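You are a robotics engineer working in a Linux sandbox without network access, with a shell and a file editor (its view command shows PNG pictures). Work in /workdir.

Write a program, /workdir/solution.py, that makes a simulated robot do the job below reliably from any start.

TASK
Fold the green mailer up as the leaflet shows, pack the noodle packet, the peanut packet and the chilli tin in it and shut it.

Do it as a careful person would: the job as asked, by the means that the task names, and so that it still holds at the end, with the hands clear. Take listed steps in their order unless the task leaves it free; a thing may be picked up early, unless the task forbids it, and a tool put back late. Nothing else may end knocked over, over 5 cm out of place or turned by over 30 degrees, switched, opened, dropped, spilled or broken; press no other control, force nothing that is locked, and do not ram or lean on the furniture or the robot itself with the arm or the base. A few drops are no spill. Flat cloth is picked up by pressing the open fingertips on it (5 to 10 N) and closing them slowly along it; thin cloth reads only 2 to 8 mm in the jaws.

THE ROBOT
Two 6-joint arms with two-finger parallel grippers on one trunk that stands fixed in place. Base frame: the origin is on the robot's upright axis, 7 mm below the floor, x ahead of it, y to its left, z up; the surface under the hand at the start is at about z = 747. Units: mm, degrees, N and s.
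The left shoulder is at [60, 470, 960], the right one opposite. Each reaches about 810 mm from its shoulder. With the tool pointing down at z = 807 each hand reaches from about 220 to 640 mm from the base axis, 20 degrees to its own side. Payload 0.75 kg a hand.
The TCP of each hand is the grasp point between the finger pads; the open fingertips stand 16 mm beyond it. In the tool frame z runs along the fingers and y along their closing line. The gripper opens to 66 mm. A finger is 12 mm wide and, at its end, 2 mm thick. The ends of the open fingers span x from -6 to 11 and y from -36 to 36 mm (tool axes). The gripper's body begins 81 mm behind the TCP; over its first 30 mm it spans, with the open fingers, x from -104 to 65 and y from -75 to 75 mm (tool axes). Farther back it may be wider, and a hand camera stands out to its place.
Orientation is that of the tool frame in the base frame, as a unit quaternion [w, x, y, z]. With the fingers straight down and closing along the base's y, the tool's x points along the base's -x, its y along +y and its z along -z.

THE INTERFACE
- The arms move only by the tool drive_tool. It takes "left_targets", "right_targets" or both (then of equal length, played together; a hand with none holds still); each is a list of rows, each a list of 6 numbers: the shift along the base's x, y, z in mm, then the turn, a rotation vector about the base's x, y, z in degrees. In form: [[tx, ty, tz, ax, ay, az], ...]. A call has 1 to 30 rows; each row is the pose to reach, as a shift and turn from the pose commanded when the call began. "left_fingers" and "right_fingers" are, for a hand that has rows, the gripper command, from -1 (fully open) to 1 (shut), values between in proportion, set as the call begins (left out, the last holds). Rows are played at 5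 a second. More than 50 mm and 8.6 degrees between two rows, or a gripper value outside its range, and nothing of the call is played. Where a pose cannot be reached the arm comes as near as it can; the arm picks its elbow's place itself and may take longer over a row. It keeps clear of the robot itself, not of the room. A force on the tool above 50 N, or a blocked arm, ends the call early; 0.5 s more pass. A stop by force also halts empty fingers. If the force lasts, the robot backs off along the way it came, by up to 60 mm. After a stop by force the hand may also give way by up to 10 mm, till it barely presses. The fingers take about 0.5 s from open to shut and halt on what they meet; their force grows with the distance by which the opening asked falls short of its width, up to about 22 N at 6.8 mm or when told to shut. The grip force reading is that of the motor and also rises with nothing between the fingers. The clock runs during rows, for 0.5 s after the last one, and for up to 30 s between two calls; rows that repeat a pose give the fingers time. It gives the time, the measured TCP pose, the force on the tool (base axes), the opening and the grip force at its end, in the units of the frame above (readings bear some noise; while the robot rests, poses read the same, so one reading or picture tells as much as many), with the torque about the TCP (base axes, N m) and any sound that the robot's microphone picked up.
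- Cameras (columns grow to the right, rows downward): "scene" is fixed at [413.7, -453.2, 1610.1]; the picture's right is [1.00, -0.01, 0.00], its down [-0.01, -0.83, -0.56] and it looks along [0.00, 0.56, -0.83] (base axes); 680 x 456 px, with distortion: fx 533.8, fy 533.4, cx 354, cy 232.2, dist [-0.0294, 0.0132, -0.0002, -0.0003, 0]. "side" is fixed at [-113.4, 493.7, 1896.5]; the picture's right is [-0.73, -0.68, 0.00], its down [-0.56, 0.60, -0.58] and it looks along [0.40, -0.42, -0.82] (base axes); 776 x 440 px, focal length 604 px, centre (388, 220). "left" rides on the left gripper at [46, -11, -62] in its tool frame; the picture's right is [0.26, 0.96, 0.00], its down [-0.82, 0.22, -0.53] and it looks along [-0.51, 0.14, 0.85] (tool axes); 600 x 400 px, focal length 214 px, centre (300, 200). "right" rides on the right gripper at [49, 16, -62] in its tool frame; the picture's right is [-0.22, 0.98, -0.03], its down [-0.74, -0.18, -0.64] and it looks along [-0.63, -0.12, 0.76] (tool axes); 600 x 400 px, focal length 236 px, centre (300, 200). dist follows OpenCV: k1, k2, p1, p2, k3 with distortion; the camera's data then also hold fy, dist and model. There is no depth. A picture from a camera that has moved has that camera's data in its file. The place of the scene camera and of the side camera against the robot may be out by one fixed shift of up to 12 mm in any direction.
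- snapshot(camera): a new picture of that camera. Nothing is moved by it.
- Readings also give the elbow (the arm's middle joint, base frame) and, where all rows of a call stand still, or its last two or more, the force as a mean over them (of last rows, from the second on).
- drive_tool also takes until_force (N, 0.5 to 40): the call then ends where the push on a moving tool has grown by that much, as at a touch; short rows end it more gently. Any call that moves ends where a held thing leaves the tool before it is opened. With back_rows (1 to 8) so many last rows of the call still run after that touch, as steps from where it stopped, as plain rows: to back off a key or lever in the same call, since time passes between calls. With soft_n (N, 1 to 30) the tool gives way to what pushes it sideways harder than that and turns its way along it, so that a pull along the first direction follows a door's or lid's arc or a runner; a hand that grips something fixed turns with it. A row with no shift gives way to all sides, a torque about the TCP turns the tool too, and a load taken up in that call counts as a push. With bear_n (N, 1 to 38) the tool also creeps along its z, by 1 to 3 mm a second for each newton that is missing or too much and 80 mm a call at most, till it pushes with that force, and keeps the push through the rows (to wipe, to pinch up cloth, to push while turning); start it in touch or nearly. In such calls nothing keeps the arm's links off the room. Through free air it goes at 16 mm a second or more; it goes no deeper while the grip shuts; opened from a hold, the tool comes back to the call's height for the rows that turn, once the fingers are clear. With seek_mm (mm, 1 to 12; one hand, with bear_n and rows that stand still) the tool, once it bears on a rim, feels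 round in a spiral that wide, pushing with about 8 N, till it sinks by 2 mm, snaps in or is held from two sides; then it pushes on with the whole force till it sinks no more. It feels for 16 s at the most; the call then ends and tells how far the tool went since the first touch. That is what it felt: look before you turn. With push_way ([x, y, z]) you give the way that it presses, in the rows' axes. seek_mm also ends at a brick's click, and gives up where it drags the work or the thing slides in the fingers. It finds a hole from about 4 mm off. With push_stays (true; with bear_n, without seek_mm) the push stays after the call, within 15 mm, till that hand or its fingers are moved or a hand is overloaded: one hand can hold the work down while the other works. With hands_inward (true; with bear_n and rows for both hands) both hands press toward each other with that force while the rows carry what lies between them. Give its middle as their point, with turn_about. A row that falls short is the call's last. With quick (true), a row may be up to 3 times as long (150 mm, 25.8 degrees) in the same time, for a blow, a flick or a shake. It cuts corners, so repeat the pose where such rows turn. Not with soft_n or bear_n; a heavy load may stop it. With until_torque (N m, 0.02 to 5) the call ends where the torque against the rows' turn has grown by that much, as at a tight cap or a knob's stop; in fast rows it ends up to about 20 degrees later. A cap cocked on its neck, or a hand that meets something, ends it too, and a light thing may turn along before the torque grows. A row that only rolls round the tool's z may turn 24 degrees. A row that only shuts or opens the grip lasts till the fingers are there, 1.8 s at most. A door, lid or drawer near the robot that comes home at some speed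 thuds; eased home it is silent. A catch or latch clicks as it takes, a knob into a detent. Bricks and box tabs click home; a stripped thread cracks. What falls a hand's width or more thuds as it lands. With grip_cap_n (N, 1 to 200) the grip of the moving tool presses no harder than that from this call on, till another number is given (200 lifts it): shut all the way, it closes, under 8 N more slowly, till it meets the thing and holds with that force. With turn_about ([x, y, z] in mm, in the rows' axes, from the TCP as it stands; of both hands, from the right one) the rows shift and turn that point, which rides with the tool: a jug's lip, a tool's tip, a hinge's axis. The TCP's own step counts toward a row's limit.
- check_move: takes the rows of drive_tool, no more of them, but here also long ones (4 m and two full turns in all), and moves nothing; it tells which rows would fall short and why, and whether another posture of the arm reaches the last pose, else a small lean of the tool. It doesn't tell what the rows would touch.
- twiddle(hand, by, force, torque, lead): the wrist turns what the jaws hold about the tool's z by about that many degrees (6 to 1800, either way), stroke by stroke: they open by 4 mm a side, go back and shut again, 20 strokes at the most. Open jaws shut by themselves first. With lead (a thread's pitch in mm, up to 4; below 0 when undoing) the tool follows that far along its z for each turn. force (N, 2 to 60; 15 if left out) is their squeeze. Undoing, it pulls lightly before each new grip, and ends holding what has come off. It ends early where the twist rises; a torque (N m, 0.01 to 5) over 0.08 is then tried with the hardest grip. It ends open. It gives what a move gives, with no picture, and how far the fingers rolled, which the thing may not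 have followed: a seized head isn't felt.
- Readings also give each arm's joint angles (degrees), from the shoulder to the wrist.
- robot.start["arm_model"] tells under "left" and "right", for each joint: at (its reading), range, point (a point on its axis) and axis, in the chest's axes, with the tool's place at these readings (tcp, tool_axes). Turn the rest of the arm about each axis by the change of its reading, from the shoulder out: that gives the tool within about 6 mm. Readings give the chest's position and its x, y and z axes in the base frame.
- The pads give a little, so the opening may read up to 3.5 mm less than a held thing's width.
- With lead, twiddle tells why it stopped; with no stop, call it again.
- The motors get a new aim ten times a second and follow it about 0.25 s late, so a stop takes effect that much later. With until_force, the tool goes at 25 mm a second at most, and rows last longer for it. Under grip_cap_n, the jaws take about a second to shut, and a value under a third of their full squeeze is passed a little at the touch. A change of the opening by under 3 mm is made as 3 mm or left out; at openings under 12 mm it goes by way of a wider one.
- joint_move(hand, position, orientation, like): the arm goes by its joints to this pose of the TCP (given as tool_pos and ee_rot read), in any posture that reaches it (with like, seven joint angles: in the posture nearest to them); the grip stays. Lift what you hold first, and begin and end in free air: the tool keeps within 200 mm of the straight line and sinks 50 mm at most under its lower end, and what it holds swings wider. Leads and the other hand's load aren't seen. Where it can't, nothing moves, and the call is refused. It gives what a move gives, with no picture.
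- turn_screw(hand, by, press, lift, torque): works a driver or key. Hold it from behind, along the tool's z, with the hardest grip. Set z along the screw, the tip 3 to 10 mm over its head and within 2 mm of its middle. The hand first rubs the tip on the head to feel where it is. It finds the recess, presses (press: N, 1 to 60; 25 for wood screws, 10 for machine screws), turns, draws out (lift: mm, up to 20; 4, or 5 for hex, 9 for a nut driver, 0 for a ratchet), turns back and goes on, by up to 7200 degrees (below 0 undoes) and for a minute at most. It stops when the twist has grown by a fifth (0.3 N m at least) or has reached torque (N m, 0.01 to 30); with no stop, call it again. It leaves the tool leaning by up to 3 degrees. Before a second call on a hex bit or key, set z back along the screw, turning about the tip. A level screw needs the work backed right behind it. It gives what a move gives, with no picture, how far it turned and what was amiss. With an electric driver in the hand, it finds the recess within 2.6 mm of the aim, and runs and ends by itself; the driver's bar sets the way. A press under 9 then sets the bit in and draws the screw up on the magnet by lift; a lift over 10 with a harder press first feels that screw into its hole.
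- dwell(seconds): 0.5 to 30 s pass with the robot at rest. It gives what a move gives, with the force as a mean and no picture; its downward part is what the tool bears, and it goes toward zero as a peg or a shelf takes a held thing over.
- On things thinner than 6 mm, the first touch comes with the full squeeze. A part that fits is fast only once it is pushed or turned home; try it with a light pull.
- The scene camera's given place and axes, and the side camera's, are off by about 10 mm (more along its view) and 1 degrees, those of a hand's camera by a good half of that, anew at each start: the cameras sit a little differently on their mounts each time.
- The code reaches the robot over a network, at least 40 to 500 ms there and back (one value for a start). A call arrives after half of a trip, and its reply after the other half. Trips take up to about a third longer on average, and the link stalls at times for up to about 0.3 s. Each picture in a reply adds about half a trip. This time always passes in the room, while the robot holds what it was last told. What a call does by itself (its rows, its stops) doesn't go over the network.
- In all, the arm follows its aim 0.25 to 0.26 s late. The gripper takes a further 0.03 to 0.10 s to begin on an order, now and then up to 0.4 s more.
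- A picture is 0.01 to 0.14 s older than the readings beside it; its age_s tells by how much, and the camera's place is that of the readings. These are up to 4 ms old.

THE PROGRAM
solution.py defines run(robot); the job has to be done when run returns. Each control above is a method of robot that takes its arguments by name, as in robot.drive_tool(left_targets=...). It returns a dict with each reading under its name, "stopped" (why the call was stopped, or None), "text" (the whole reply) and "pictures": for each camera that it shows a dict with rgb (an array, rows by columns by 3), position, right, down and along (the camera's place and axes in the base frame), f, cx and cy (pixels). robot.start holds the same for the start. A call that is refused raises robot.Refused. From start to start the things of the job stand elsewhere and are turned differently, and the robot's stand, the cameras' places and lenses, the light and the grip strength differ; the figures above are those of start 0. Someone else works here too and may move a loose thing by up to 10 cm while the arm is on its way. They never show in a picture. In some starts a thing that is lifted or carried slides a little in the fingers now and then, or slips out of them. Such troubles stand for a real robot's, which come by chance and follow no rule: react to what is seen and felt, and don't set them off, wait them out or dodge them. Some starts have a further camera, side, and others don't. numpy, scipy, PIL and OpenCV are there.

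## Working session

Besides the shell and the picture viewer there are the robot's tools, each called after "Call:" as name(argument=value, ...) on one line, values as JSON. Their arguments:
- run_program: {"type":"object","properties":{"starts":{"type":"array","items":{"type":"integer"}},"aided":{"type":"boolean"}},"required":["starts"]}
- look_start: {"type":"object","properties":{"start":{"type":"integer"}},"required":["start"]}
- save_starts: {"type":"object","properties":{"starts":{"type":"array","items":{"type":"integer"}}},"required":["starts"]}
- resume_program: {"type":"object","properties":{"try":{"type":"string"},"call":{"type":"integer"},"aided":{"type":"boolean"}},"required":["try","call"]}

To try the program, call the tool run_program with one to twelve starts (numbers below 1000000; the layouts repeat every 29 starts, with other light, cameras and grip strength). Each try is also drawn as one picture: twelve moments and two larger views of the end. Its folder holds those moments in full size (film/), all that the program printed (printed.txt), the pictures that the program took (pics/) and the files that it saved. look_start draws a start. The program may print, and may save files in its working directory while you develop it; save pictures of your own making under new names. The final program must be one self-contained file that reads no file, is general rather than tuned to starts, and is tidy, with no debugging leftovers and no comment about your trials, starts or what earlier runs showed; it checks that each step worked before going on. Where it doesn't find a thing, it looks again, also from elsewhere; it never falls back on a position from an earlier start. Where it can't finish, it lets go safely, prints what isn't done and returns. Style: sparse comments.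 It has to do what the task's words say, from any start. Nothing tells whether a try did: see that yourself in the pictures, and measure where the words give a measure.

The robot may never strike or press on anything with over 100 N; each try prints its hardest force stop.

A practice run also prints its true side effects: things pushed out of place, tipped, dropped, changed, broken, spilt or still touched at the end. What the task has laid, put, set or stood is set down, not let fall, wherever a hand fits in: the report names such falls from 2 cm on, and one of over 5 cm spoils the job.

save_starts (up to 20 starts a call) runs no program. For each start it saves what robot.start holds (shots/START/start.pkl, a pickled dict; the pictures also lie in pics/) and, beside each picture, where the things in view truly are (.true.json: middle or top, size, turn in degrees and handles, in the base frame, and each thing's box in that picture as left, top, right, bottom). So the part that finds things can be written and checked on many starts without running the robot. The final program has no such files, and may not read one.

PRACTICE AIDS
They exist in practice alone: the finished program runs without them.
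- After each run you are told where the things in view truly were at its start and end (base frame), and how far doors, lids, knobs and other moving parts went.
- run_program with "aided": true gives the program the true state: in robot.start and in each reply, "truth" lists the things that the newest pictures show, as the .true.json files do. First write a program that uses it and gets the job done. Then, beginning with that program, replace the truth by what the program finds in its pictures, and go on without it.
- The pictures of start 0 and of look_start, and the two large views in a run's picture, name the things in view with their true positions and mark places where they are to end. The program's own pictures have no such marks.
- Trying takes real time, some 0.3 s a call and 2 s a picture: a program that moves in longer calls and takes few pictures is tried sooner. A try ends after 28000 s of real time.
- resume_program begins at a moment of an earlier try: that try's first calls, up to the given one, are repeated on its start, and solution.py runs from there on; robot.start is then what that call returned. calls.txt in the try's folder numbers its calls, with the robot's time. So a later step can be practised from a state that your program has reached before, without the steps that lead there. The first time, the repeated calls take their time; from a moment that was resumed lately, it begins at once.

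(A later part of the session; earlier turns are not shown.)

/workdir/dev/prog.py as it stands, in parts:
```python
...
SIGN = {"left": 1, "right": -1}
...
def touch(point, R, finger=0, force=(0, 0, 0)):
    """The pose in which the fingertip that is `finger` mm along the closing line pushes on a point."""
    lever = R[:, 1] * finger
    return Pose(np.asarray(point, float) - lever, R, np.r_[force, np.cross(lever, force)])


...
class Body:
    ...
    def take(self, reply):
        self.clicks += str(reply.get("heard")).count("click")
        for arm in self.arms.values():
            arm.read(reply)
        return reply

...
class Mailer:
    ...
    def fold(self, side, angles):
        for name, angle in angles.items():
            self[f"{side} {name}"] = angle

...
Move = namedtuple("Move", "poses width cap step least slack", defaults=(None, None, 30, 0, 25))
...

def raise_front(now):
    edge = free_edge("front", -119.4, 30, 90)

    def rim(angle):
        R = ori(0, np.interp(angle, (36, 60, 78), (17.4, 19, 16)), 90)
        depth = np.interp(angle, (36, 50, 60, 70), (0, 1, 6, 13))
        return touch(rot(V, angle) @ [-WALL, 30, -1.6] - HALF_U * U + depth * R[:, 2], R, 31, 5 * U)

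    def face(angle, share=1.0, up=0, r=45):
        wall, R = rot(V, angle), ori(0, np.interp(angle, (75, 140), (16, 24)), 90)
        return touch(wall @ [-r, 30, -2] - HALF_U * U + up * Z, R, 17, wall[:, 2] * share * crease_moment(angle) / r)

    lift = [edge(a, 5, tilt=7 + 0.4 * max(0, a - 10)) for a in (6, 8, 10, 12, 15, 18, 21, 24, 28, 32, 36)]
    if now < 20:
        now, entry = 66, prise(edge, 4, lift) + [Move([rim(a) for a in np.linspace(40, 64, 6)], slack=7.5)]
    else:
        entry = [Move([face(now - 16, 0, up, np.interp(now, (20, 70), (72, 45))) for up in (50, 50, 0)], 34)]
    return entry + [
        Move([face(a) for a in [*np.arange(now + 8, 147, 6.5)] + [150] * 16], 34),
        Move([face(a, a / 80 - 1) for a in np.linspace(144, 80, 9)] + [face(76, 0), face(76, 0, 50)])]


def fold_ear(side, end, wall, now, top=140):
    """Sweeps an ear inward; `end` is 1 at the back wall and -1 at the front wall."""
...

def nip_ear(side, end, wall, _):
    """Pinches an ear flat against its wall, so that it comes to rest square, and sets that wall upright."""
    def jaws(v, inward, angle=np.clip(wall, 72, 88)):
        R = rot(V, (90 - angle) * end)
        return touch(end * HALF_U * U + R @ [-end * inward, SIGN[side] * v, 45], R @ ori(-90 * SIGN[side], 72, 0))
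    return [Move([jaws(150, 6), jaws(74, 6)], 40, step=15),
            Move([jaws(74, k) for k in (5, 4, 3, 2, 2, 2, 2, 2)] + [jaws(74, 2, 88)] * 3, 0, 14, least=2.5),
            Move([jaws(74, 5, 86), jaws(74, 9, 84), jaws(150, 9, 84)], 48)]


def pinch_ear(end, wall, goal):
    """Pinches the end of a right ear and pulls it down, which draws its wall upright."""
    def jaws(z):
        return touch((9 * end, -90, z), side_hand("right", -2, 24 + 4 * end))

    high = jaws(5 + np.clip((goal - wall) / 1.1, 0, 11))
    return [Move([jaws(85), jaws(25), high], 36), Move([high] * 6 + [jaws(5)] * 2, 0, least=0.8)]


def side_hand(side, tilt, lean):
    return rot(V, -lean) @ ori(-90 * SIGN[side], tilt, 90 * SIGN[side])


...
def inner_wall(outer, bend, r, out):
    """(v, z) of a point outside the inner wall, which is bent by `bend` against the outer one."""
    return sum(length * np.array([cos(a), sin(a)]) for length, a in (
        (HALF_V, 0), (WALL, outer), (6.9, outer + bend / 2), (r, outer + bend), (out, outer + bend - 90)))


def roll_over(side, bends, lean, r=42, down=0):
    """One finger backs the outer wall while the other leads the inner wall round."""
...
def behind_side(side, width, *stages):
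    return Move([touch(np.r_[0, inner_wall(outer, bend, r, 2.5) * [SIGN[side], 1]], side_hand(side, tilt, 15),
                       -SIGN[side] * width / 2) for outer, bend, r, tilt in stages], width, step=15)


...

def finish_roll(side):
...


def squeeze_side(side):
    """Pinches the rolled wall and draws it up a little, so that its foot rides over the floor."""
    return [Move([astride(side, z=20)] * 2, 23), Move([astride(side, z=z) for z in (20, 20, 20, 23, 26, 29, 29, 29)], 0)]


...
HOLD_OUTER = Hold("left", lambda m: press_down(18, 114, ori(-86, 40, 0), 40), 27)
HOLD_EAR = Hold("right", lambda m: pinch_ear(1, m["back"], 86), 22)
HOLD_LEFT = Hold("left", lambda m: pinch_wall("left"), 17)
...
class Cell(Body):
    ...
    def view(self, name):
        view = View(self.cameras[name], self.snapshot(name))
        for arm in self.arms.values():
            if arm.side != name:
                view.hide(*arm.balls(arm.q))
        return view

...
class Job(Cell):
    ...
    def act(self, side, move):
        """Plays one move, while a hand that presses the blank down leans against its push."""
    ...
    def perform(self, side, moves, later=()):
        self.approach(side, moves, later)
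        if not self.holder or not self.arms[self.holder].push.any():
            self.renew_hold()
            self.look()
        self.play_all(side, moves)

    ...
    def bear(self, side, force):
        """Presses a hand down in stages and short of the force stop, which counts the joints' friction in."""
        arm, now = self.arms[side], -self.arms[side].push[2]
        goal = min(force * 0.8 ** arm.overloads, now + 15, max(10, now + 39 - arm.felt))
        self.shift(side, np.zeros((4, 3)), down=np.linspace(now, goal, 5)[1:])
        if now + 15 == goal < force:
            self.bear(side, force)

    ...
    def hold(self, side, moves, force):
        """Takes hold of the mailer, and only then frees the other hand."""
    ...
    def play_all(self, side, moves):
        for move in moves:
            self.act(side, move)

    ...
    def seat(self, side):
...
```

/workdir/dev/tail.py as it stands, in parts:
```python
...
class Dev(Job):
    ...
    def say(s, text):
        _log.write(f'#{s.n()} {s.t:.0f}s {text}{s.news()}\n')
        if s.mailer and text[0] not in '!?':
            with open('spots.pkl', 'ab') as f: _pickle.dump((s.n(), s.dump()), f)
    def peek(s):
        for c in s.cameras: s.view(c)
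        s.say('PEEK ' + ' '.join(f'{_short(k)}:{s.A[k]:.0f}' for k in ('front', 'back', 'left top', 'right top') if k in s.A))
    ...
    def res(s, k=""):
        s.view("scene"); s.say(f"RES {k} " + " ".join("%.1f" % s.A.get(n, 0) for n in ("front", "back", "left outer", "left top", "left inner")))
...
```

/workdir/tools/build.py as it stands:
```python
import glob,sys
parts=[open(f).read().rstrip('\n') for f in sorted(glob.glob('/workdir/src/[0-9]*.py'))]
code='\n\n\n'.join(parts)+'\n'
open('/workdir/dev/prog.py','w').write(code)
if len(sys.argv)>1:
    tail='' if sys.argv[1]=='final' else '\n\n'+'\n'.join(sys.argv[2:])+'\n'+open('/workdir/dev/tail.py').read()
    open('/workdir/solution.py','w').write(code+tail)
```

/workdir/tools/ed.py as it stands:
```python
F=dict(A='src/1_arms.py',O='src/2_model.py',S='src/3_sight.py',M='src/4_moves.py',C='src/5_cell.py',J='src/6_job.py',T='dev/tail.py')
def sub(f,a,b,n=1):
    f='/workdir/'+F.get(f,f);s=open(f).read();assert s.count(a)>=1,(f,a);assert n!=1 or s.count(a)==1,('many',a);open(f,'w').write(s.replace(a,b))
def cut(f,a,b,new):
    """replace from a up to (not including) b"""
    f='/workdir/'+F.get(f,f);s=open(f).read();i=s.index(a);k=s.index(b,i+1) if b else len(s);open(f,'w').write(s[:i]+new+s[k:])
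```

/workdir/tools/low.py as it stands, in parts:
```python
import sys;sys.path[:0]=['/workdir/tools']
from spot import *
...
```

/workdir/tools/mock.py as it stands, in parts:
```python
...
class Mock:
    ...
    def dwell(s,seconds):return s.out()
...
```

Call:
resume_program(try="146_start5", call=360, aided=true)

```text
start 5: the program ran to its end; ended at 683 s after 117 calls; force stops 0; side effects: none; picture: runs/149_start5/film.png
truly, at the start (base frame, mm): green mailer middle [383.0, -274.0, 749.0], turned -59.0 degrees; noodle packet middle [352.0, 73.0, 764.0], turned -56.0 degrees; green mailer inside top [386.0, -272.0, 750.0], turned -59.0 degrees; peanut packet middle [461.0, 92.0, 763.0], turned -143.0 degrees; chilli tin middle [570.0, 63.0, 764.0], turned -34.0 degrees; green mailer right back ear middle [516.0, -329.0, 749.0], turned to 0.0 degrees (shut 90.0, open 0.0); green mailer back wall middle [459.0, -229.0, 749.0], turned to -0.0 degrees (shut 90.0, open 0.0); green mailer right outer wall middle [447.0, -381.0, 749.0], turned to -0.0 degrees (shut 90.0, open 0.0); green mailer right wall top middle [464.0, -411.0, 749.0], turned to 0.0 degrees (shut 90.0, open 0.0); green mailer right lid wing middle [587.0, -275.0, 749.0], turned to 0.0 degrees (shut 90.0, open 0.0); small goods board middle [470.0, 64.0, 751.0], turned -107.0 degrees; green mailer lid middle [533.0, -185.0, 749.0], turned to -0.0 degrees (shut 90.0, open 0.0); green mailer right inner wall middle [482.0, -441.0, 749.0], turned to 0.0 degrees (shut 90.0, open 0.0); green mailer right front ear middle [367.0, -417.0, 749.0], turned to -0.0 degrees (shut 90.0, open 0.0); green mailer front wall middle [307.0, -318.0, 749.0], turned to 0.0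 degrees (shut 90.0, open 0.0); green mailer left back ear middle [399.0, -131.0, 749.0], turned to 0.0 degrees (shut 90.0, open 0.0)
truly, at the end (base frame, mm): green mailer middle [310.0, -95.0, 749.0], turned -95.0 degrees; noodle packet middle [352.0, 74.0, 764.0], turned -56.0 degrees; green mailer inside top [314.0, -96.0, 750.0], turned -95.0 degrees; peanut packet middle [461.0, 93.0, 763.0], turned -143.0 degrees; chilli tin middle [570.0, 63.0, 764.0], turned -34.0 degrees; green mailer right lid wing middle [379.0, -207.0, 865.0], turned to 3.1 degrees (shut 90.0, open 0.0); green mailer tuck flap middle [405.0, -103.0, 946.0], turned to 0.0 degrees (shut 90.0, open 0.0); green mailer lid middle [389.0, -102.0, 864.0], turned to -0.0 degrees (shut 90.0, open 0.0); green mailer right front ear middle [267.0, -183.0, 782.0], turned to 88.0 degrees (shut 90.0, open 0.0); green mailer right back ear middle [340.0, -187.0, 783.0], turned to 92.4 degrees (shut 90.0, open 0.0); green mailer right inner wall middle [294.0, -288.0, 760.0], turned to 0.4 degrees (shut 90.0, open 0.0); green mailer right wall top middle [297.0, -254.0, 756.0], turned to 0.6 degrees (shut 90.0, open 0.0); green mailer right outer wall middle [300.0, -220.0, 752.0], turned to 6.0 degrees (shut 90.0, open 0.0); green mailer front wall middle [250.0, -90.0, 780.0], turned to 82.6 degrees (shut 90.0, open 0.0); green mailer back wall middle [372.0, -101.0, 780.0], turned to 78.9 degrees (shut 90.0, open 0.0); green mailer left lid wing middle [397.0, 3.0, 865.0], turned to 1.0 degrees (shut 90.0, open 0.0)
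truly, parts that move: green mailer right back ear turns from 90 (shut) to 0 (open) degrees: 0 at the start, 0 to 94 on the way, 92.4 at the end; green mailer back wall turns from 90 (shut) to 0 (open) degrees: -0 at the start, -0 to 84.8 on the way, 78.9 at the end; green mailer right outer wall turns from 90 (shut) to 0 (open) degrees: -0 at the start, -0 to 8.1 on the way, 6 at the end; green mailer right wall top turns from 90 (shut) to 0 (open) degrees: 0 at the start, 0 to 0.6 on the way, 0.6 at the end; green mailer right lid wing turns from 90 (shut) to 0 (open) degrees: 0 at the start, 0 to 3.1 on the way, 3.1 at the end; green mailer lid turns from 90 (shut) to 0 (open) degrees: -0 at the start, -0 to -0 on the way, -0 at the end; green mailer right inner wall turns from 90 (shut) to 0 (open) degrees: 0 at the start, 0 to 0.4 on the way, 0.4 at the end; green mailer right front ear turns from 90 (shut) to 0 (open) degrees: -0 at the start, -0 to 92.9 on the way, 88 at the end
folding the right wing: the left hand was held off its way
locking the right side: the left hand was held off its way
locking the right side: the left hand was held off its way
locking the right side: the left hand was held off its way
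locking the right side: the left hand was held off its way
STUCK step 4: the right side does not lock
marks 0:0 1:49 2:147 3:186 4:360 sim 682 real 219
```

```bash
cd /workdir && cat runs/149_start5/log.txt | cut -c1-130 | head -90
```

```text
#360 567s STEP 4 locking the left side
#361 567s RES before 81.3 84.8 90.3 61.7 118.0
#362 569s   l(-4,92,21) e(0,1,-2) L(-2,3,-6) w8
#363 570s   r(7,-87,5) e(1,0,1) L(-2,-1,-5) w2
#364 572s   r(-22,-115,84) e(-1,1,-1) L(0,-1,-0) w28 M=333,-147,749,1,0
#366 572s look (333,-147,749,1) d(3,1,0,0) err(1,0,0,0)
#370 572s PEEK front:82 back:84 Ltop:62 Rtop:0
#371 576s   r(-11,-91,14) e(-2,-1,-2) L(0,0,6) w36
#372 578s   r(-8,-89,7) e(1,1,2) L(1,1,-16) w2 Rfe=91 front=89 Linner=116
#373 579s   r(-7,-91,5) e(0,-2,-2) L(-5,-3,-8) w2 front=91
#377 579s PEEK front:91 back:84 Ltop:64 Rtop:0
#378 583s   l(-5,92,19) e(-2,2,-8) L(-1,2,-14) w10
#379 583s RES  91.4 84.4 90.4 64.4 115.4
#380 584s   l(-5,92,19) e(-2,2,-8) L(1,-2,-21) w10 F33
#381 584s RES  91.4 84.4 90.4 64.5 115.3
#382 586s   l(-5,92,19) e(-2,2,-8) L(1,-1,-25) w10 F32 Ltop=65
#383 586s RES  91.4 84.4 90.4 64.7 115.1
#384 588s   l(-5,93,16) e(-2,2,-11) L(-1,3,-25) w10 F37
#385 588s RES  91.4 84.4 90.4 64.9 114.9
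#386 590s   l(-5,92,16) e(0,0,-1) L(0,-1,-6) w9
#387 591s   r(-6,-92,5) e(1,-1,1) L(0,0,2) w2 Rfe=88
#388 593s   r(-27,-120,87) e(0,-1,-1) L(-5,-3,11) w28
#392 593s PEEK front:91 back:84 Ltop:65 Rtop:0
#392 593s CREASE right wing
#392 593s PLACE (345,-94,749,-11)
#394 598s   l(-7,88,16) e(0,0,-0) L(0,0,-7) w9 M=346,-97,749,-9,0
#396 598s look (346,-98,749,-9) d(0,-5,0,2) err(1,-1,0,0) front:82/91
#397 600s   l(-4,90,17) e(2,-2,1) L(-3,3,1) w9 M=347,-99,749,-10,0
#398 602s   l(-29,115,94) e(0,2,-5) L(-1,0,1) w28 M=318,-54,787,-8,27 back=83 Router=8 front=83 Louter=88 Ltop=52 Lfe=89 Linner=97
#399 604s   go1 l(-36,100,104) e(-1,0,-1) L(2,-2,-1) w28 M=309,-93,749,-5,0 Router=6 Lbe=87 Louter=54 Ltop=39 Linner=71
#403 604s look (309,-93,749,-5) d(-36,5,0,5) err(1,0,0,-0) back:86/83 Louter=52
#404 610s   l(16,89,69) e(14,-1,24) L(5,-10,-22) w32 back=77 Lbe=89 Ltop=46
PRINT folding the right wing: the left hand was held off its way
#405 611s   r(-3,-175,138) e(0,-1,-1) L(0,0,2) w66 Lbe=93
#406 613s   go1 r(-106,-115,197) e(-2,2,2) L(1,-1,1) w66
#409 613s look (309,-94,749,-5) d(0,-1,0,0) err(1,-1,0,1) Rwing:3/3 back:86/78
#411 616s   go2 l(-37,98,104) e(-2,-2,-1) L(1,0,-3) w31 Ltop=40
#414 616s look (309,-94,749,-5) d(0,0,0,0) err(1,-1,0,1) back:86/78
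#415 618s   l(17,89,68) e(15,-1,23) L(1,-6,-18) w32 M=309,-95,749,-5,0 Louter=48 Ltop=48
PRINT locking the right side: the left hand was held off its way
#416 620s   r(-123,-149,232) e(-2,1,1) L(6,6,-3) w66 Lbe=98
#417 621s   l(18,87,70) e(0,-1,1) L(3,-4,-3) w31 Lbe=93
#418 622s   l(6,88,95) e(-1,0,-2) L(1,-1,-3) w31 Ltop=40
#420 626s   go2 l(-13,535,212) e(0,0,1) L(2,0,-2) w31
#422 631s   go2 r(59,-342,209) e(-1,0,-2) L(1,0,2) w66
#423 632s   go1 r(-34,-139,277) e(-1,0,-1) L(1,1,-0) w66
#427 632s look (309,-95,749,-5) d(0,-1,0,-0) err(1,1,0,1) Router:5/6 Rtop:9/1 Rinner:-6/0 Rwing:2/3 back:86/78
#428 635s   go1 l(-37,100,105) e(-2,0,0) L(1,-1,-1) w31
#432 635s look (309,-95,749,-5) d(0,0,0,0) err(1,1,0,1) back:86/78
#433 639s   l(18,90,67) e(16,0,22) L(0,-5,-17) w32 Louter=46 Ltop=49
PRINT locking the right side: the left hand was held off its way
#434 640s   r(-29,-152,330) e(1,-2,-0) L(-1,0,-2) w66 Lbe=95 Linner=69
#435 641s   l(19,89,68) e(1,-1,0) L(0,0,0) w31
#436 642s   l(6,88,95) e(-2,-1,-1) L(2,-1,-1) w31 Lbe=93 Ltop=40
#438 646s   go2 l(-14,535,212) e(0,0,1) L(0,0,-0) w31
#439 648s   go1 r(60,-342,210) e(0,-1,-1) L(1,0,0) w66
#440 649s   go1 r(-54,-203,276) e(0,0,1) L(1,2,-3) w66
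#444 649s look (310,-96,749,-5) d(1,-1,0,-0) err(1,0,0,1) Router:6/6 Rtop:3/1 Rinner:-2/0 Rwing:2/3 back:86/78
#445 652s   go1 l(-37,99,105) e(-2,-1,-0) L(2,-2,-1) w31
#448 652s look (310,-96,749,-5) d(0,0,0,-0) err(1,0,0,1) back:86/78
#449 654s   l(16,89,68) e(14,-1,23) L(5,-10,-20) w32 Lbe=96 Ltop=47 Linner=71
PRINT locking the right side: the left hand was held off its way
#450 655s   r(-49,-224,324) e(-1,0,-1) L(-1,-2,1) w66 Lbe=99 Louter=49
#451 657s   l(16,89,68) e(0,0,0) L(0,0,1) w31
#452 658s   l(3,88,96) e(-2,-1,0) L(1,-1,-2) w31 Lbe=93 Ltop=40
#454 662s   go2 l(-15,536,212) e(1,0,1) L(-1,0,-1) w31
#455 663s   go1 r(60,-341,209) e(0,-1,-2) L(0,0,2) w66
#456 665s   go1 r(-25,-190,275) e(0,-1,-0) L(1,1,1) w66
#460 665s look (310,-96,749,-5) d(0,0,0,0) err(1,0,0,1) Router:5/6 Rtop:7/1 Rinner:-4/0 Rwing:3/3 back:86/79
#461 668s   go1 l(-36,100,105) e(-1,0,0) L(0,0,0) w31
#465 668s look (310,-96,749,-5) d(0,0,0,0) err(1,0,0,1) back:86/79
#466 672s   l(17,89,68) e(15,-1,23) L(5,-11,-20) w32 Ltop=47
PRINT locking the right side: the left hand was held off its way
#467 673s   r(-14,-216,320) e(0,-1,-0) L(2,2,-2) w66 Lbe=97
#468 674s   l(17,89,68) e(1,0,0) L(1,-2,2) w31
#469 675s   l(5,89,94) e(-1,0,-2) L(0,1,1) w31 Lbe=93 Ltop=40
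#471 679s   go2 l(-16,536,212) e(0,-1,1) L(1,0,-0) w31
#472 681s   go1 r(60,-341,209) e(0,0,-2) L(-2,-1,3) w66
#473 682s   go1 r(-16,-152,253) e(0,0,-3) L(1,1,1) w66
#477 682s look (310,-96,749,-5) d(0,-1,0,-0) err(1,0,0,1) Router:6/6 Rtop:-10/1 Rinner:14/0 Rwing:2/3 back:86/79
PRINT STUCK step 4: the right side does not lock
PRINT marks 0:0 1:49 2:147 3:186 4:360 sim 682 real 219
```

```bash
cd /workdir && cat > /tmp/e1.py <<'EOF'
import sys; sys.path.insert(0,'/workdir/tools')
from ed import *
cut('M','def finish_roll(side):','def squeeze_side','''def finish_roll(side):
    """The top strip is first creased while the wall leans back, clear of the ears."""
    return [behind_side(side, 50, (80, 90, 37, 50), *[(52, 120, 37, 52)] * 5, (75, 100, 35, 48), (90, 100, 33, 38)),
            roll_over(side, [115], 26), *[roll_over(side, [bend], 27, 41, 2) for bend in (135, 150, 163)]]


''')
EOF
python3 /tmp/e1.py && cat > dev/t.py <<'EOF'
def TRY(j):
    j.clicks = 0
    ms = finish_roll("left") + squeeze_side("left")
    ms[:1] = [ms[0]._replace(poses=ms[0].poses[:6]), ms[0]._replace(poses=ms[0].poses[6:])]
    for m in ms:
        j.act("left", m); j.res()
    j.mailer.fold("left", {"top": 81, "inner": 99}); j.mailer["back"] = j.mailer["front"] = 86
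    j.seat("left"); j.res("seated")
    j.hold("left", None, 12); j.res("end")
EOF
python3 tools/build.py dev "RESUME=('142_start5',4,352)" "$(cat dev/t.py)"
```

```text
(no output)
```

Call:
resume_program(try="149_start5", call=352, aided=true)

```text
start 5: the program ran to its end; ended at 589 s after 28 calls; force stops 0; side effects: kit box is still touched; kit box right back ear is still touched; picture: runs/150_start5/film.png
truly, at the start (base frame, mm): green mailer middle [383.0, -274.0, 749.0], turned -59.0 degrees; noodle packet middle [352.0, 73.0, 764.0], turned -56.0 degrees; green mailer inside top [386.0, -272.0, 750.0], turned -59.0 degrees; peanut packet middle [461.0, 92.0, 763.0], turned -143.0 degrees; chilli tin middle [570.0, 63.0, 764.0], turned -34.0 degrees; green mailer right back ear middle [516.0, -329.0, 749.0], turned to 0.0 degrees (shut 90.0, open 0.0); green mailer back wall middle [459.0, -229.0, 749.0], turned to -0.0 degrees (shut 90.0, open 0.0); green mailer right outer wall middle [447.0, -381.0, 749.0], turned to -0.0 degrees (shut 90.0, open 0.0); green mailer right wall top middle [464.0, -411.0, 749.0], turned to 0.0 degrees (shut 90.0, open 0.0); green mailer right lid wing middle [587.0, -275.0, 749.0], turned to 0.0 degrees (shut 90.0, open 0.0); small goods board middle [470.0, 64.0, 751.0], turned -107.0 degrees; green mailer lid middle [533.0, -185.0, 749.0], turned to -0.0 degrees (shut 90.0, open 0.0); green mailer right inner wall middle [482.0, -441.0, 749.0], turned to 0.0 degrees (shut 90.0, open 0.0); green mailer right front ear middle [367.0, -417.0, 749.0], turned to -0.0 degrees (shut 90.0, open 0.0); green mailer front wall middle [307.0, -318.0, 749.0], turned to 0.0 degrees (shut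 90.0, open 0.0); green mailer left back ear middle [399.0, -131.0, 749.0], turned to 0.0 degrees (shut 90.0, open 0.0)
truly, at the end (base frame, mm): green mailer middle [331.0, -148.0, 749.0], turned -90.0 degrees; noodle packet middle [352.0, 74.0, 764.0], turned -56.0 degrees; green mailer inside top [335.0, -148.0, 750.0], turned -90.0 degrees; peanut packet middle [461.0, 93.0, 763.0], turned -143.0 degrees; chilli tin middle [570.0, 63.0, 764.0], turned -34.0 degrees; green mailer right back ear middle [366.0, -236.0, 781.0], turned to 93.7 degrees (shut 90.0, open 0.0); green mailer left inner wall middle [331.0, -44.0, 815.0], turned to 70.1 degrees (shut 90.0, open 0.0); green mailer right front ear middle [295.0, -236.0, 782.0], turned to 92.8 degrees (shut 90.0, open 0.0); green mailer right outer wall middle [332.0, -272.0, 751.0], turned to 4.3 degrees (shut 90.0, open 0.0); green mailer left wall top middle [331.0, -15.0, 801.0], turned to 39.4 degrees (shut 90.0, open 0.0); green mailer right wall top middle [332.0, -307.0, 754.0], turned to 0.0 degrees (shut 90.0, open 0.0); green mailer left lid wing middle [398.0, -42.0, 866.0], turned to 1.0 degrees (shut 90.0, open 0.0); green mailer left outer wall middle [331.0, -34.0, 773.0], turned to 51.0 degrees (shut 90.0, open 0.0); green mailer left back ear middle [365.0, -57.0, 781.0], turned to 89.5 degrees (shut 90.0, open 0.0); green mailer back wall middle [391.0, -147.0, 780.0], turned to 84.8 degrees (shut 90.0, open 0.0); green mailer front wall middle [270.0, -148.0, 779.0], turned to 81.9 degrees (shut 90.0, open 0.0)
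truly, parts that move: green mailer right back ear turns from 90 (shut) to 0 (open) degrees: 0 at the start, 0 to 94 on the way, 93.7 at the end; green mailer back wall turns from 90 (shut) to 0 (open) degrees: -0 at the start, -0 to 84.8 on the way, 84.8 at the end; green mailer right outer wall turns from 90 (shut) to 0 (open) degrees: -0 at the start, -0 to 4.3 on the way, 4.3 at the end; green mailer right wall top turns from 90 (shut) to 0 (open) degrees: 0 at the start, 0 to 0 on the way, 0 at the end; green mailer right lid wing turns from 90 (shut) to 0 (open) degrees: 0 at the start, 0 to 0 on the way, 0 at the end; green mailer lid turns from 90 (shut) to 0 (open) degrees: -0 at the start, -0 to -0 on the way, -0 at the end; green mailer right inner wall turns from 90 (shut) to 0 (open) degrees: 0 at the start, 0 to 0 on the way, 0 at the end; green mailer right front ear turns from 90 (shut) to 0 (open) degrees: -0 at the start, -0 to 92.9 on the way, 92.8 at the end
STUCK step 4: the tabs did not click
marks 0:0 1:49 2:147 3:186 4:352 sim 589 real 98
```

```bash
cd /workdir && cat runs/150_start5/log.txt | cut -c1-130 | head -50
```

```text
#352 552s STEP 4 locking the left side
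#353 555s   l(8,106,53) e(2,-2,9) L(3,-6,-7) w50 Ltop=40 Lfe=92 Linner=2
#354 555s RES  78.4 84.8 90.6 40.1 1.8
#355 559s   l(9,76,55) e(5,1,6) L(4,-10,-7) w50 Lbe=115 Ltop=72 Lfe=102 Linner=14
#356 559s RES  78.4 84.8 91.9 71.6 13.7
#357 562s   l(9,72,41) e(2,0,4) L(0,-2,-2) w56 Ltop=69 Lfe=100 Linner=43
#358 562s RES  79.1 84.8 91.5 68.7 42.8 Lbe=107
#359 564s   l(9,78,31) e(6,2,1) L(0,-2,-0) w40 Lbe=93 Ltop=65 Lfe=94 Linner=74
#360 564s RES  79.0 84.8 90.3 64.8 74.5
#361 565s   l(7,82,27) e(5,2,0) L(-1,1,-0) w30 Ltop=62 Lfe=90 Linner=91
#362 565s RES  79.2 84.8 89.1 62.3 91.3
#363 566s   l(7,86,25) e(6,2,1) L(-2,2,1) w21 Lbe=90 Linner=104
#364 566s RES  79.6 84.8 89.2 60.7 103.7
#365 568s   l(-4,87,24) e(-1,-4,4) L(-1,3,0) w24 Ltop=60
#366 568s RES  79.8 84.8 89.3 59.5 104.7
#367 570s   l(-4,91,26) e(-1,1,-3) L(1,-2,-1) w8 Linner=119
#368 570s RES  80.9 84.8 90.4 60.2 119.4
#369 573s   l(-4,92,23) e(-1,2,-4) L(0,1,-13) w9
#370 575s   l(-4,92,23) e(-1,2,-4) L(0,0,-19) w9 F33
#371 577s   l(-3,92,21) e(0,2,-6) L(-1,1,-23) w9 F36 Ltop=62
#372 578s   l(-4,92,15) e(-1,2,-12) L(-3,5,-23) w10 F32 Linner=117
#373 580s   l(-5,91,18) e(-1,-1,4) L(3,-5,-3) w9
#374 581s   l(-5,91,19) e(0,-1,1) L(-1,2,-0) w26 Ltop=59 Linner=111
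#376 581s look (331,-148,749,-0) d(1,0,0,-0) err(1,0,0,1) front:86/82
#377 583s   l(-3,92,82) e(0,2,-4) L(0,-1,1) w26 Louter=52 Ltop=39 Linner=70
#378 584s   l(-2,89,86) e(1,-1,-0) L(-3,5,2) w0
#379 588s   l(-4,90,84) e(-1,0,-2) L(1,-1,-1) w0 front=82
#380 589s   l(-4,91,85) e(-1,1,-1) L(1,-3,-1) w26
PRINT STUCK step 4: the tabs did not click
PRINT marks 0:0 1:49 2:147 3:186 4:352 sim 589 real 98
```

```bash
cd /workdir && cat > dev/t.py <<'EOF'
def TRY(j):
    j.clicks = 0
    def at(v, z, tilt, w=50, down=3): return touch((0, v, z), side_hand("left", tilt, 18), -w / 2, -down * Z)
    ms = [roll_over("left", [100], 20, 42, 2), Move([at(50, 60, 45), at(70, 57, 50), at(92, 56, 52)] + [at(95, 56, 52)] * 5, 50, step=10), Move([at(75, 62, 48), at(56, 58, 38)], 50, step=10)]
    ms += finish_roll("left")[1:] + squeeze_side("left")
    for m in ms:
        j.act("left", m); j.view("side"); j.view("left"); j.res()
    j.mailer.fold("left", {"top": 81, "inner": 99}); j.mailer["back"] = j.mailer["front"] = 86
    j.seat("left"); j.res("seated")
    j.hold("left", None, 12); j.res("end")
EOF
python3 tools/build.py dev "RESUME=('142_start5',4,352)" "$(cat dev/t.py)"
```

```text
(no output)
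```

Call:
resume_program(try="149_start5", call=352, aided=true)

```text
start 5: the program ran to its end; ended at 598 s after 49 calls; force stops 0; side effects: kit box is still touched; kit box right back ear is still touched; kit box left inner is still touched; picture: runs/151_start5/film.png
truly, at the start (base frame, mm): green mailer middle [383.0, -274.0, 749.0], turned -59.0 degrees; noodle packet middle [352.0, 73.0, 764.0], turned -56.0 degrees; green mailer inside top [386.0, -272.0, 750.0], turned -59.0 degrees; peanut packet middle [461.0, 92.0, 763.0], turned -143.0 degrees; chilli tin middle [570.0, 63.0, 764.0], turned -34.0 degrees; green mailer right back ear middle [516.0, -329.0, 749.0], turned to 0.0 degrees (shut 90.0, open 0.0); green mailer back wall middle [459.0, -229.0, 749.0], turned to -0.0 degrees (shut 90.0, open 0.0); green mailer right outer wall middle [447.0, -381.0, 749.0], turned to -0.0 degrees (shut 90.0, open 0.0); green mailer right wall top middle [464.0, -411.0, 749.0], turned to 0.0 degrees (shut 90.0, open 0.0); green mailer right lid wing middle [587.0, -275.0, 749.0], turned to 0.0 degrees (shut 90.0, open 0.0); small goods board middle [470.0, 64.0, 751.0], turned -107.0 degrees; green mailer lid middle [533.0, -185.0, 749.0], turned to -0.0 degrees (shut 90.0, open 0.0); green mailer right inner wall middle [482.0, -441.0, 749.0], turned to 0.0 degrees (shut 90.0, open 0.0); green mailer right front ear middle [367.0, -417.0, 749.0], turned to -0.0 degrees (shut 90.0, open 0.0); green mailer front wall middle [307.0, -318.0, 749.0], turned to 0.0 degrees (shut 90.0, open 0.0); green mailer left back ear middle [399.0, -131.0, 749.0], turned to 0.0 degrees (shut 90.0, open 0.0)
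truly, at the end (base frame, mm): green mailer middle [332.0, -148.0, 749.0], turned -90.0 degrees; noodle packet middle [352.0, 74.0, 764.0], turned -56.0 degrees; green mailer inside top [336.0, -148.0, 750.0], turned -90.0 degrees; peanut packet middle [461.0, 93.0, 763.0], turned -143.0 degrees; chilli tin middle [570.0, 63.0, 764.0], turned -34.0 degrees; green mailer left inner wall middle [332.0, -47.0, 816.0], turned to 68.0 degrees (shut 90.0, open 0.0); green mailer right back ear middle [366.0, -237.0, 781.0], turned to 93.6 degrees (shut 90.0, open 0.0); green mailer right front ear middle [297.0, -237.0, 782.0], turned to 92.8 degrees (shut 90.0, open 0.0); green mailer right outer wall middle [332.0, -273.0, 751.0], turned to 4.4 degrees (shut 90.0, open 0.0); green mailer left wall top middle [332.0, -18.0, 803.0], turned to 39.9 degrees (shut 90.0, open 0.0); green mailer left front ear middle [296.0, -59.0, 782.0], turned to 91.4 degrees (shut 90.0, open 0.0); green mailer left outer wall middle [332.0, -36.0, 774.0], turned to 53.4 degrees (shut 90.0, open 0.0); green mailer right wall top middle [332.0, -308.0, 754.0], turned to 0.0 degrees (shut 90.0, open 0.0); green mailer left back ear middle [366.0, -58.0, 781.0], turned to 89.5 degrees (shut 90.0, open 0.0); green mailer left lid wing middle [399.0, -43.0, 866.0], turned to 1.0 degrees (shut 90.0, open 0.0); green mailer back wall middle [391.0, -148.0, 780.0], turned to 84.8 degrees (shut 90.0, open 0.0)
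truly, parts that move: green mailer right back ear turns from 90 (shut) to 0 (open) degrees: 0 at the start, 0 to 94 on the way, 93.6 at the end; green mailer back wall turns from 90 (shut) to 0 (open) degrees: -0 at the start, -0 to 84.8 on the way, 84.8 at the end; green mailer right outer wall turns from 90 (shut) to 0 (open) degrees: -0 at the start, -0 to 4.4 on the way, 4.4 at the end; green mailer right wall top turns from 90 (shut) to 0 (open) degrees: 0 at the start, 0 to 0 on the way, 0 at the end; green mailer right lid wing turns from 90 (shut) to 0 (open) degrees: 0 at the start, 0 to 0 on the way, 0 at the end; green mailer lid turns from 90 (shut) to 0 (open) degrees: -0 at the start, -0 to -0 on the way, -0 at the end; green mailer right inner wall turns from 90 (shut) to 0 (open) degrees: 0 at the start, 0 to 0 on the way, 0 at the end; green mailer right front ear turns from 90 (shut) to 0 (open) degrees: -0 at the start, -0 to 92.9 on the way, 92.8 at the end
STUCK step 4: the tabs did not click
marks 0:0 1:49 2:147 3:186 4:352 sim 598 real 127
```

```bash
cd /workdir && cat runs/151_start5/log.txt | cut -c1-130 | head -50
```

```text
#352 552s STEP 4 locking the left side
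#353 555s   l(11,72,43) e(4,2,0) L(-3,4,-3) w63 Ltop=72 Lfe=98 Linner=29
#356 555s RES  79.2 84.8 90.8 72.1 29.0 Lbe=96
#357 558s !  stopped in row 9 (left hand): the held thing left the tool; the commanded pose is now the measured one Lbe=93 Ltop=70
#358 562s   l(-2,99,48) e(-8,-11,10) L(3,0,-10) w52 M=333,-148,749,-1,0 Louter=85 Ltop=65 Linner=52
#361 562s RES  79.4 84.8 84.5 64.6 51.5 Lfe=88
#362 565s   l(4,78,37) e(-1,2,-6) L(-5,9,3) w50 Ltop=59 Lfe=90 Linner=64
#365 565s RES  79.8 84.8 86.0 59.2 63.9
#366 570s   l(5,73,35) e(-1,1,-2) L(2,-3,1) w55 Louter=88 Ltop=64 Linner=58
#369 570s RES  79.9 84.8 88.3 64.0 58.3
#370 571s   l(4,77,27) e(1,1,-3) L(-2,3,2) w41 Ltop=70 Linner=71
#373 571s RES  80.2 84.8 88.0 70.5 71.0
#374 574s   l(1,82,22) e(0,2,-4) L(1,-2,0) w32 Lbe=91 Ltop=68 Linner=87
#377 574s RES  80.5 84.8 88.6 68.0 86.8
#378 575s   l(2,86,20) e(1,2,-4) L(-3,5,4) w20 Linner=99
#381 575s RES  80.8 84.8 89.2 67.4 99.5
#382 577s   l(-3,90,20) e(0,-1,-0) L(-1,3,1) w24 Linner=103
#385 577s RES  81.0 84.8 89.3 66.8 102.8
#386 580s   l(-4,90,23) e(-1,0,-6) L(0,1,3) w8 front=82 Linner=113
#389 580s RES  81.8 84.8 90.1 67.0 113.0
#390 583s   l(-5,92,19) e(-2,1,-8) L(-1,2,-13) w10 Louter=90
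#391 585s   l(-5,92,19) e(-2,1,-8) L(-1,2,-18) w10
#392 586s   l(-4,92,16) e(-1,1,-11) L(-4,8,-18) w10 F30
#393 588s   l(-5,92,13) e(-2,1,-14) L(-5,9,-21) w10 F37 Linner=111
#394 590s   l(-6,91,14) e(-1,-1,2) L(3,-6,-2) w9
#395 591s   l(-7,92,11) e(-1,1,-3) L(-2,3,2) w26 Ltop=64
#397 591s look (331,-149,749,-0) d(1,-1,0,-0) err(1,0,0,1) front:86/82
#398 593s   l(-4,93,81) e(-1,3,-5) L(-3,5,6) w26 Louter=56 Ltop=39 Lfe=88 Linner=68
#399 594s   l(-4,93,83) e(-1,3,-3) L(-1,1,3) w0 Louter=51
#400 597s   l(-6,92,79) e(-3,2,-7) L(-2,5,5) w0 Lfe=92
#401 598s   l(-4,93,81) e(-1,3,-5) L(0,0,3) w26 Louter=53
PRINT STUCK step 4: the tabs did not click
PRINT marks 0:0 1:49 2:147 3:186 4:352 sim 598 real 127
```

```bash
cd /workdir && cat > /tmp/e1.py <<'EOF'
import sys; sys.path.insert(0,'/workdir/tools')
from ed import *
cut('M','def finish_roll(side):','def squeeze_side','''def finish_roll(side):
    return [roll_over(side, [100], 20), roll_over(side, [115], 26),
            *[roll_over(side, [bend], 27, 41, 2) for bend in (135, 150, 163)]]


def flatten_top(side):
    """Creases the top strip of a rolled wall with the face of the inner finger."""
    stages = [(152, 41, 14, 0), (145, 30, 30, 0), *[(138, 22, 46, down) for down in (0, 5, 10, *[14] * 8, 6)], (145, 30, 30, 3)]
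    return [Move([touch(np.r_[0, inner_wall(90, bend, r, 1.6) * [SIGN[side], 1]], side_hand(side, tilt, 20), -15 * SIGN[side], -down * Z)
                  for bend, r, tilt, down in stages], 30, step=12), *finish_roll(side)[-2:]]


''')
EOF
python3 /tmp/e1.py && cat > dev/t.py <<'EOF'
def TRY(j):
    j.mailer.fold("left", {"top": 81, "inner": 99}); j.mailer["back"] = 86; j.mailer["front"] = 82
    j.clicks = 0
    j.res("before")
    j.hold("left", None, 8)
    j.play_all("right", pinch_ear(-1, 78, 90)); j.bear("right", 15); j.holder = "right"; j.force = 15; j.peek()
    j.bear("left", 0)
    ms = flatten_top("left") + squeeze_side("left")
    ms[:1] = [ms[0]._replace(poses=ms[0].poses[:2]), ms[0]._replace(poses=ms[0].poses[2:-2]), ms[0]._replace(poses=ms[0].poses[-2:])]
    for m in ms:
        j.act("left", m); j.view("right"); j.view("left"); j.res()
    j.seat("left"); j.res("seated")
    j.hold("left", None, 12); j.res("end")
EOF
python3 tools/build.py dev "RESUME=('142_start5',4,360)" "$(cat dev/t.py)"
```

```text
(no output)
```

Call:
resume_program(try="149_start5", call=360, aided=true)

```text
start 5: the program ran to its end; ended at 583 s after 18 calls; force stops 0; side effects: kit box right front ear is still touched; kit box left side is still touched; picture: runs/152_start5/film.png
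truly, at the start (base frame, mm): green mailer middle [383.0, -274.0, 749.0], turned -59.0 degrees; noodle packet middle [352.0, 73.0, 764.0], turned -56.0 degrees; green mailer inside top [386.0, -272.0, 750.0], turned -59.0 degrees; peanut packet middle [461.0, 92.0, 763.0], turned -143.0 degrees; chilli tin middle [570.0, 63.0, 764.0], turned -34.0 degrees; green mailer right back ear middle [516.0, -329.0, 749.0], turned to 0.0 degrees (shut 90.0, open 0.0); green mailer back wall middle [459.0, -229.0, 749.0], turned to -0.0 degrees (shut 90.0, open 0.0); green mailer right outer wall middle [447.0, -381.0, 749.0], turned to -0.0 degrees (shut 90.0, open 0.0); green mailer right wall top middle [464.0, -411.0, 749.0], turned to 0.0 degrees (shut 90.0, open 0.0); green mailer right lid wing middle [587.0, -275.0, 749.0], turned to 0.0 degrees (shut 90.0, open 0.0); small goods board middle [470.0, 64.0, 751.0], turned -107.0 degrees; green mailer lid middle [533.0, -185.0, 749.0], turned to -0.0 degrees (shut 90.0, open 0.0); green mailer right inner wall middle [482.0, -441.0, 749.0], turned to 0.0 degrees (shut 90.0, open 0.0); green mailer right front ear middle [367.0, -417.0, 749.0], turned to -0.0 degrees (shut 90.0, open 0.0); green mailer front wall middle [307.0, -318.0, 749.0], turned to 0.0 degrees (shut 90.0, open 0.0); green mailer left back ear middle [399.0, -131.0, 749.0], turned to 0.0 degrees (shut 90.0, open 0.0)
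truly, at the end (base frame, mm): green mailer middle [333.0, -146.0, 749.0], turned -89.0 degrees; noodle packet middle [352.0, 74.0, 764.0], turned -56.0 degrees; green mailer inside top [337.0, -146.0, 750.0], turned -89.0 degrees; peanut packet middle [461.0, 93.0, 763.0], turned -143.0 degrees; chilli tin middle [570.0, 63.0, 764.0], turned -34.0 degrees; green mailer left inner wall middle [332.0, -65.0, 784.0], turned to 106.3 degrees (shut 90.0, open 0.0); green mailer left outer wall middle [332.0, -53.0, 780.0], turned to 89.8 degrees (shut 90.0, open 0.0); green mailer left wall top middle [332.0, -56.0, 813.0], turned to 62.5 degrees (shut 90.0, open 0.0); green mailer right front ear middle [304.0, -237.0, 778.0], turned to 89.2 degrees (shut 90.0, open 0.0); green mailer left back ear middle [368.0, -55.0, 782.0], turned to 89.7 degrees (shut 90.0, open 0.0); green mailer right outer wall middle [336.0, -271.0, 751.0], turned to 4.3 degrees (shut 90.0, open 0.0); green mailer right back ear middle [371.0, -234.0, 782.0], turned to 92.7 degrees (shut 90.0, open 0.0); green mailer right wall top middle [336.0, -306.0, 754.0], turned to 0.0 degrees (shut 90.0, open 0.0); green mailer front wall middle [278.0, -147.0, 780.0], turned to 91.5 degrees (shut 90.0, open 0.0); green mailer right inner wall middle [337.0, -340.0, 756.0], turned to 0.0 degrees (shut 90.0, open 0.0); green mailer left lid wing middle [405.0, -39.0, 866.0], turned to 1.0 degrees (shut 90.0, open 0.0)
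truly, parts that move: green mailer right back ear turns from 90 (shut) to 0 (open) degrees: 0 at the start, 0 to 94 on the way, 92.7 at the end; green mailer back wall turns from 90 (shut) to 0 (open) degrees: -0 at the start, -0 to 84.8 on the way, 81.8 at the end; green mailer right outer wall turns from 90 (shut) to 0 (open) degrees: -0 at the start, -0 to 4.3 on the way, 4.3 at the end; green mailer right wall top turns from 90 (shut) to 0 (open) degrees: 0 at the start, 0 to 0 on the way, 0 at the end; green mailer right lid wing turns from 90 (shut) to 0 (open) degrees: 0 at the start, 0 to 3.1 on the way, 3.1 at the end; green mailer lid turns from 90 (shut) to 0 (open) degrees: -0 at the start, -0 to -0 on the way, -0 at the end; green mailer right inner wall turns from 90 (shut) to 0 (open) degrees: 0 at the start, 0 to 0 on the way, 0 at the end; green mailer right front ear turns from 90 (shut) to 0 (open) degrees: -0 at the start, -0 to 92.9 on the way, 89.2 at the end
STUCK step 4: the left hand does not reach [335. -65. 789.]
marks 0:0 1:49 2:147 3:186 4:360 sim 583 real 46
```

```bash
cd /workdir && cat runs/152_start5/log.txt | cut -c1-130 | head -50
```

```text
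#360 567s STEP 4 locking the left side
#361 567s RES before 81.3 84.8 90.3 61.7 118.0
#362 569s   l(-4,92,21) e(0,1,-2) L(-2,4,-6) w8
#363 570s   r(7,-87,6) e(1,0,1) L(-2,-1,-5) w2
#364 572s   r(-22,-114,84) e(-1,1,-1) L(-2,-2,3) w28 M=333,-146,749,1,0
#366 572s look (332,-147,749,1) d(2,1,0,1) err(1,0,0,0)
#367 575s   r(-11,-91,14) e(-2,-1,-2) L(-3,-2,12) w36
#368 577s   r(-8,-89,8) e(1,1,3) L(3,3,-17) w2 front=88
#369 579s   r(-7,-91,5) e(0,-2,-3) L(-5,-3,-5) w2 Rfe=89 front=91 Linner=116
#373 579s PEEK front:91 back:84 Ltop:64 Rtop:0
#374 581s   l(-6,92,20) e(0,0,0) L(2,-4,-3) w8
#375 583s   l(3,83,30) e(0,2,-4) L(-1,1,2) w30 back=82 Linner=108
#378 583s RES  91.5 81.8 89.8 62.5 106.5
#378 583s   l(3,83,30) e(0,2,-4) L(-1,1,2) w30
PRINT STUCK step 4: the left hand does not reach [335. -65. 789.]
PRINT marks 0:0 1:49 2:147 3:186 4:360 sim 583 real 46
```

```bash
cd /workdir && cat > /tmp/e1.py <<'EOF'
import sys; sys.path.insert(0,'/workdir/tools')
from ed import *
cut('M','def flatten_top(side):','def squeeze_side','')
cut('M','def pinch_ear(end, wall, goal):','def side_hand(','''def pinch_ear(back):
    """Pinches the end of the right back ear and pulls it down, which draws its wall almost upright."""
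    def jaws(z):
        return touch((9, -90, z), side_hand("right", -2, 28))

    high = jaws(5 + np.clip((88 - back) / 1.1, 0, 10))
    return [Move([jaws(85), jaws(25), high], 36), Move([high] * 6 + [jaws(5)] * 2, 0, least=0.8)]


''')
sub('M','pinch_ear(1, m["back"], 86)','pinch_ear(m["back"])')
sub('M','def raise_front(now):','def raise_front(now, top=155):')
sub('M','[*np.arange(now + 8, 147, 6.5)] + [150] * 16]','[*np.arange(now + 8, top - 3, 6.5)] + [top] * 16]')
sub('M','np.linspace(144, 80, 9)','np.linspace(top - 6, 80, 9)')
sub('M','def nip_ear(side, end, wall, _):','def nip_ear(side, end, wall, _, up=88, rows=3):')
sub('M','[jaws(74, 2, 88)] * 3','[jaws(74, 2, up)] * rows')
EOF
python3 /tmp/e1.py && cat > dev/t.py <<'EOF'
def TRY(j):
    def res(k):
        for c in ("scene", "side"): j.view(c)
        j.say(f"RES {k} " + " ".join("%.1f" % j.A.get(n, 0) for n in ("front", "right front ear", "left front ear")))
    res("start")
    j.perform("right", raise_front(82, 154)); res("154")
    j.take(j.robot.dwell(seconds=20)); res("+20s")
    j.perform("right", fold_ear("right", -1, 85, j.A["right front ear"], 118)); res("ear118")
    j.perform("right", nip_ear("right", -1, j.A["front"], 0)); res("nip88x3")
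    j.take(j.robot.dwell(seconds=20)); res("+20s")
    j.play_all("right", nip_ear("right", -1, j.A["front"], 0, 93, 3)); res("nip93x3")
    j.play_all("right", nip_ear("right", -1, j.A["front"], 0, 93, 40)); res("nip93x40")
    j.take(j.robot.dwell(seconds=30)); res("+30s")
    j.take(j.robot.dwell(seconds=30)); res("+30s")
EOF
python3 tools/build.py dev "RESUME=('142_start5',3,186)" "$(cat dev/t.py)"
```

```text
(no output)
```

Call:
resume_program(try="149_start5", call=186, aided=true)

```text
start 5: the program ran to its end; ended at 468 s after 49 calls; force stops 0; side effects: kit box left side is still touched; picture: runs/153_start5/film.png
truly, at the start (base frame, mm): green mailer middle [383.0, -274.0, 749.0], turned -59.0 degrees; noodle packet middle [352.0, 73.0, 764.0], turned -56.0 degrees; green mailer inside top [386.0, -272.0, 750.0], turned -59.0 degrees; peanut packet middle [461.0, 92.0, 763.0], turned -143.0 degrees; chilli tin middle [570.0, 63.0, 764.0], turned -34.0 degrees; green mailer right back ear middle [516.0, -329.0, 749.0], turned to 0.0 degrees (shut 90.0, open 0.0); green mailer back wall middle [459.0, -229.0, 749.0], turned to -0.0 degrees (shut 90.0, open 0.0); green mailer right outer wall middle [447.0, -381.0, 749.0], turned to -0.0 degrees (shut 90.0, open 0.0); green mailer right wall top middle [464.0, -411.0, 749.0], turned to 0.0 degrees (shut 90.0, open 0.0); green mailer right lid wing middle [587.0, -275.0, 749.0], turned to 0.0 degrees (shut 90.0, open 0.0); small goods board middle [470.0, 64.0, 751.0], turned -107.0 degrees; green mailer lid middle [533.0, -185.0, 749.0], turned to -0.0 degrees (shut 90.0, open 0.0); green mailer right inner wall middle [482.0, -441.0, 749.0], turned to 0.0 degrees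 (shut 90.0, open 0.0); green mailer right front ear middle [367.0, -417.0, 749.0], turned to -0.0 degrees (shut 90.0, open 0.0); green mailer front wall middle [307.0, -318.0, 749.0], turned to 0.0 degrees (shut 90.0, open 0.0); green mailer left back ear middle [399.0, -131.0, 749.0], turned to 0.0 degrees (shut 90.0, open 0.0)
truly, at the end (base frame, mm): green mailer middle [381.0, -224.0, 749.0], turned -76.0 degrees; noodle packet middle [352.0, 73.0, 764.0], turned -56.0 degrees; peanut packet middle [461.0, 92.0, 763.0], turned -143.0 degrees; chilli tin middle [570.0, 63.0, 764.0], turned -34.0 degrees; green mailer left outer wall middle [351.0, -103.0, 749.0], turned to -0.0 degrees (shut 90.0, open 0.0); green mailer left wall top middle [343.0, -69.0, 749.0], turned to 0.9 degrees (shut 90.0, open 0.0); green mailer left back ear middle [417.0, -98.0, 778.0], turned to -6.8 degrees (shut 90.0, open 0.0); green mailer right wall top middle [418.0, -380.0, 749.0], turned to 0.0 degrees (shut 90.0, open 0.0); green mailer left inner wall middle [335.0, -36.0, 749.0], turned to -0.0 degrees (shut 90.0, open 0.0); green mailer right inner wall middle [426.0, -413.0, 749.0], turned to 0.0 degrees (shut 90.0, open 0.0); green mailer right front ear middle [368.0, -314.0, 780.0], turned to 103.2 degrees (shut 90.0, open 0.0); green mailer right outer wall middle [410.0, -346.0, 749.0], turned to -0.0 degrees (shut 90.0, open 0.0); green mailer left front ear middle [285.0, -133.0, 778.0], turned to -33.2 degrees (shut 90.0, open 0.0); green mailer left lid wing middle [433.0, -104.0, 865.0], turned to 1.0 degrees (shut 90.0, open 0.0); green mailer back wall middle [442.0, -210.0, 780.0], turned to 78.2 degrees (shut 90.0, open 0.0); green mailer right back ear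 middle [471.0, -321.0, 778.0], turned to -6.8 degrees (shut 90.0, open 0.0)
truly, parts that move: green mailer right back ear turns from 90 (shut) to 0 (open) degrees: 0 at the start, -21.1 to 0.2 on the way, -6.8 at the end; green mailer back wall turns from 90 (shut) to 0 (open) degrees: -0 at the start, -0 to 89 on the way, 78.2 at the end; green mailer right outer wall turns from 90 (shut) to 0 (open) degrees: -0 at the start, -0.1 to 0.1 on the way, -0 at the end; green mailer right wall top turns from 90 (shut) to 0 (open) degrees: 0 at the start, 0 to 0 on the way, 0 at the end; green mailer right lid wing turns from 90 (shut) to 0 (open) degrees: 0 at the start, -9.4 to 56 on the way, 3 at the end; green mailer lid turns from 90 (shut) to 0 (open) degrees: -0 at the start, -5.8 to 2.5 on the way, 1.1 at the end; green mailer right inner wall turns from 90 (shut) to 0 (open) degrees: 0 at the start, 0 to 0 on the way, 0 at the end; green mailer right front ear turns from 90 (shut) to 0 (open) degrees: -0 at the start, -68.9 to 172 on the way, 103.2 at the end
marks 0:0 1:49 2:147 3:186 4:235 sim 468 real 275
```

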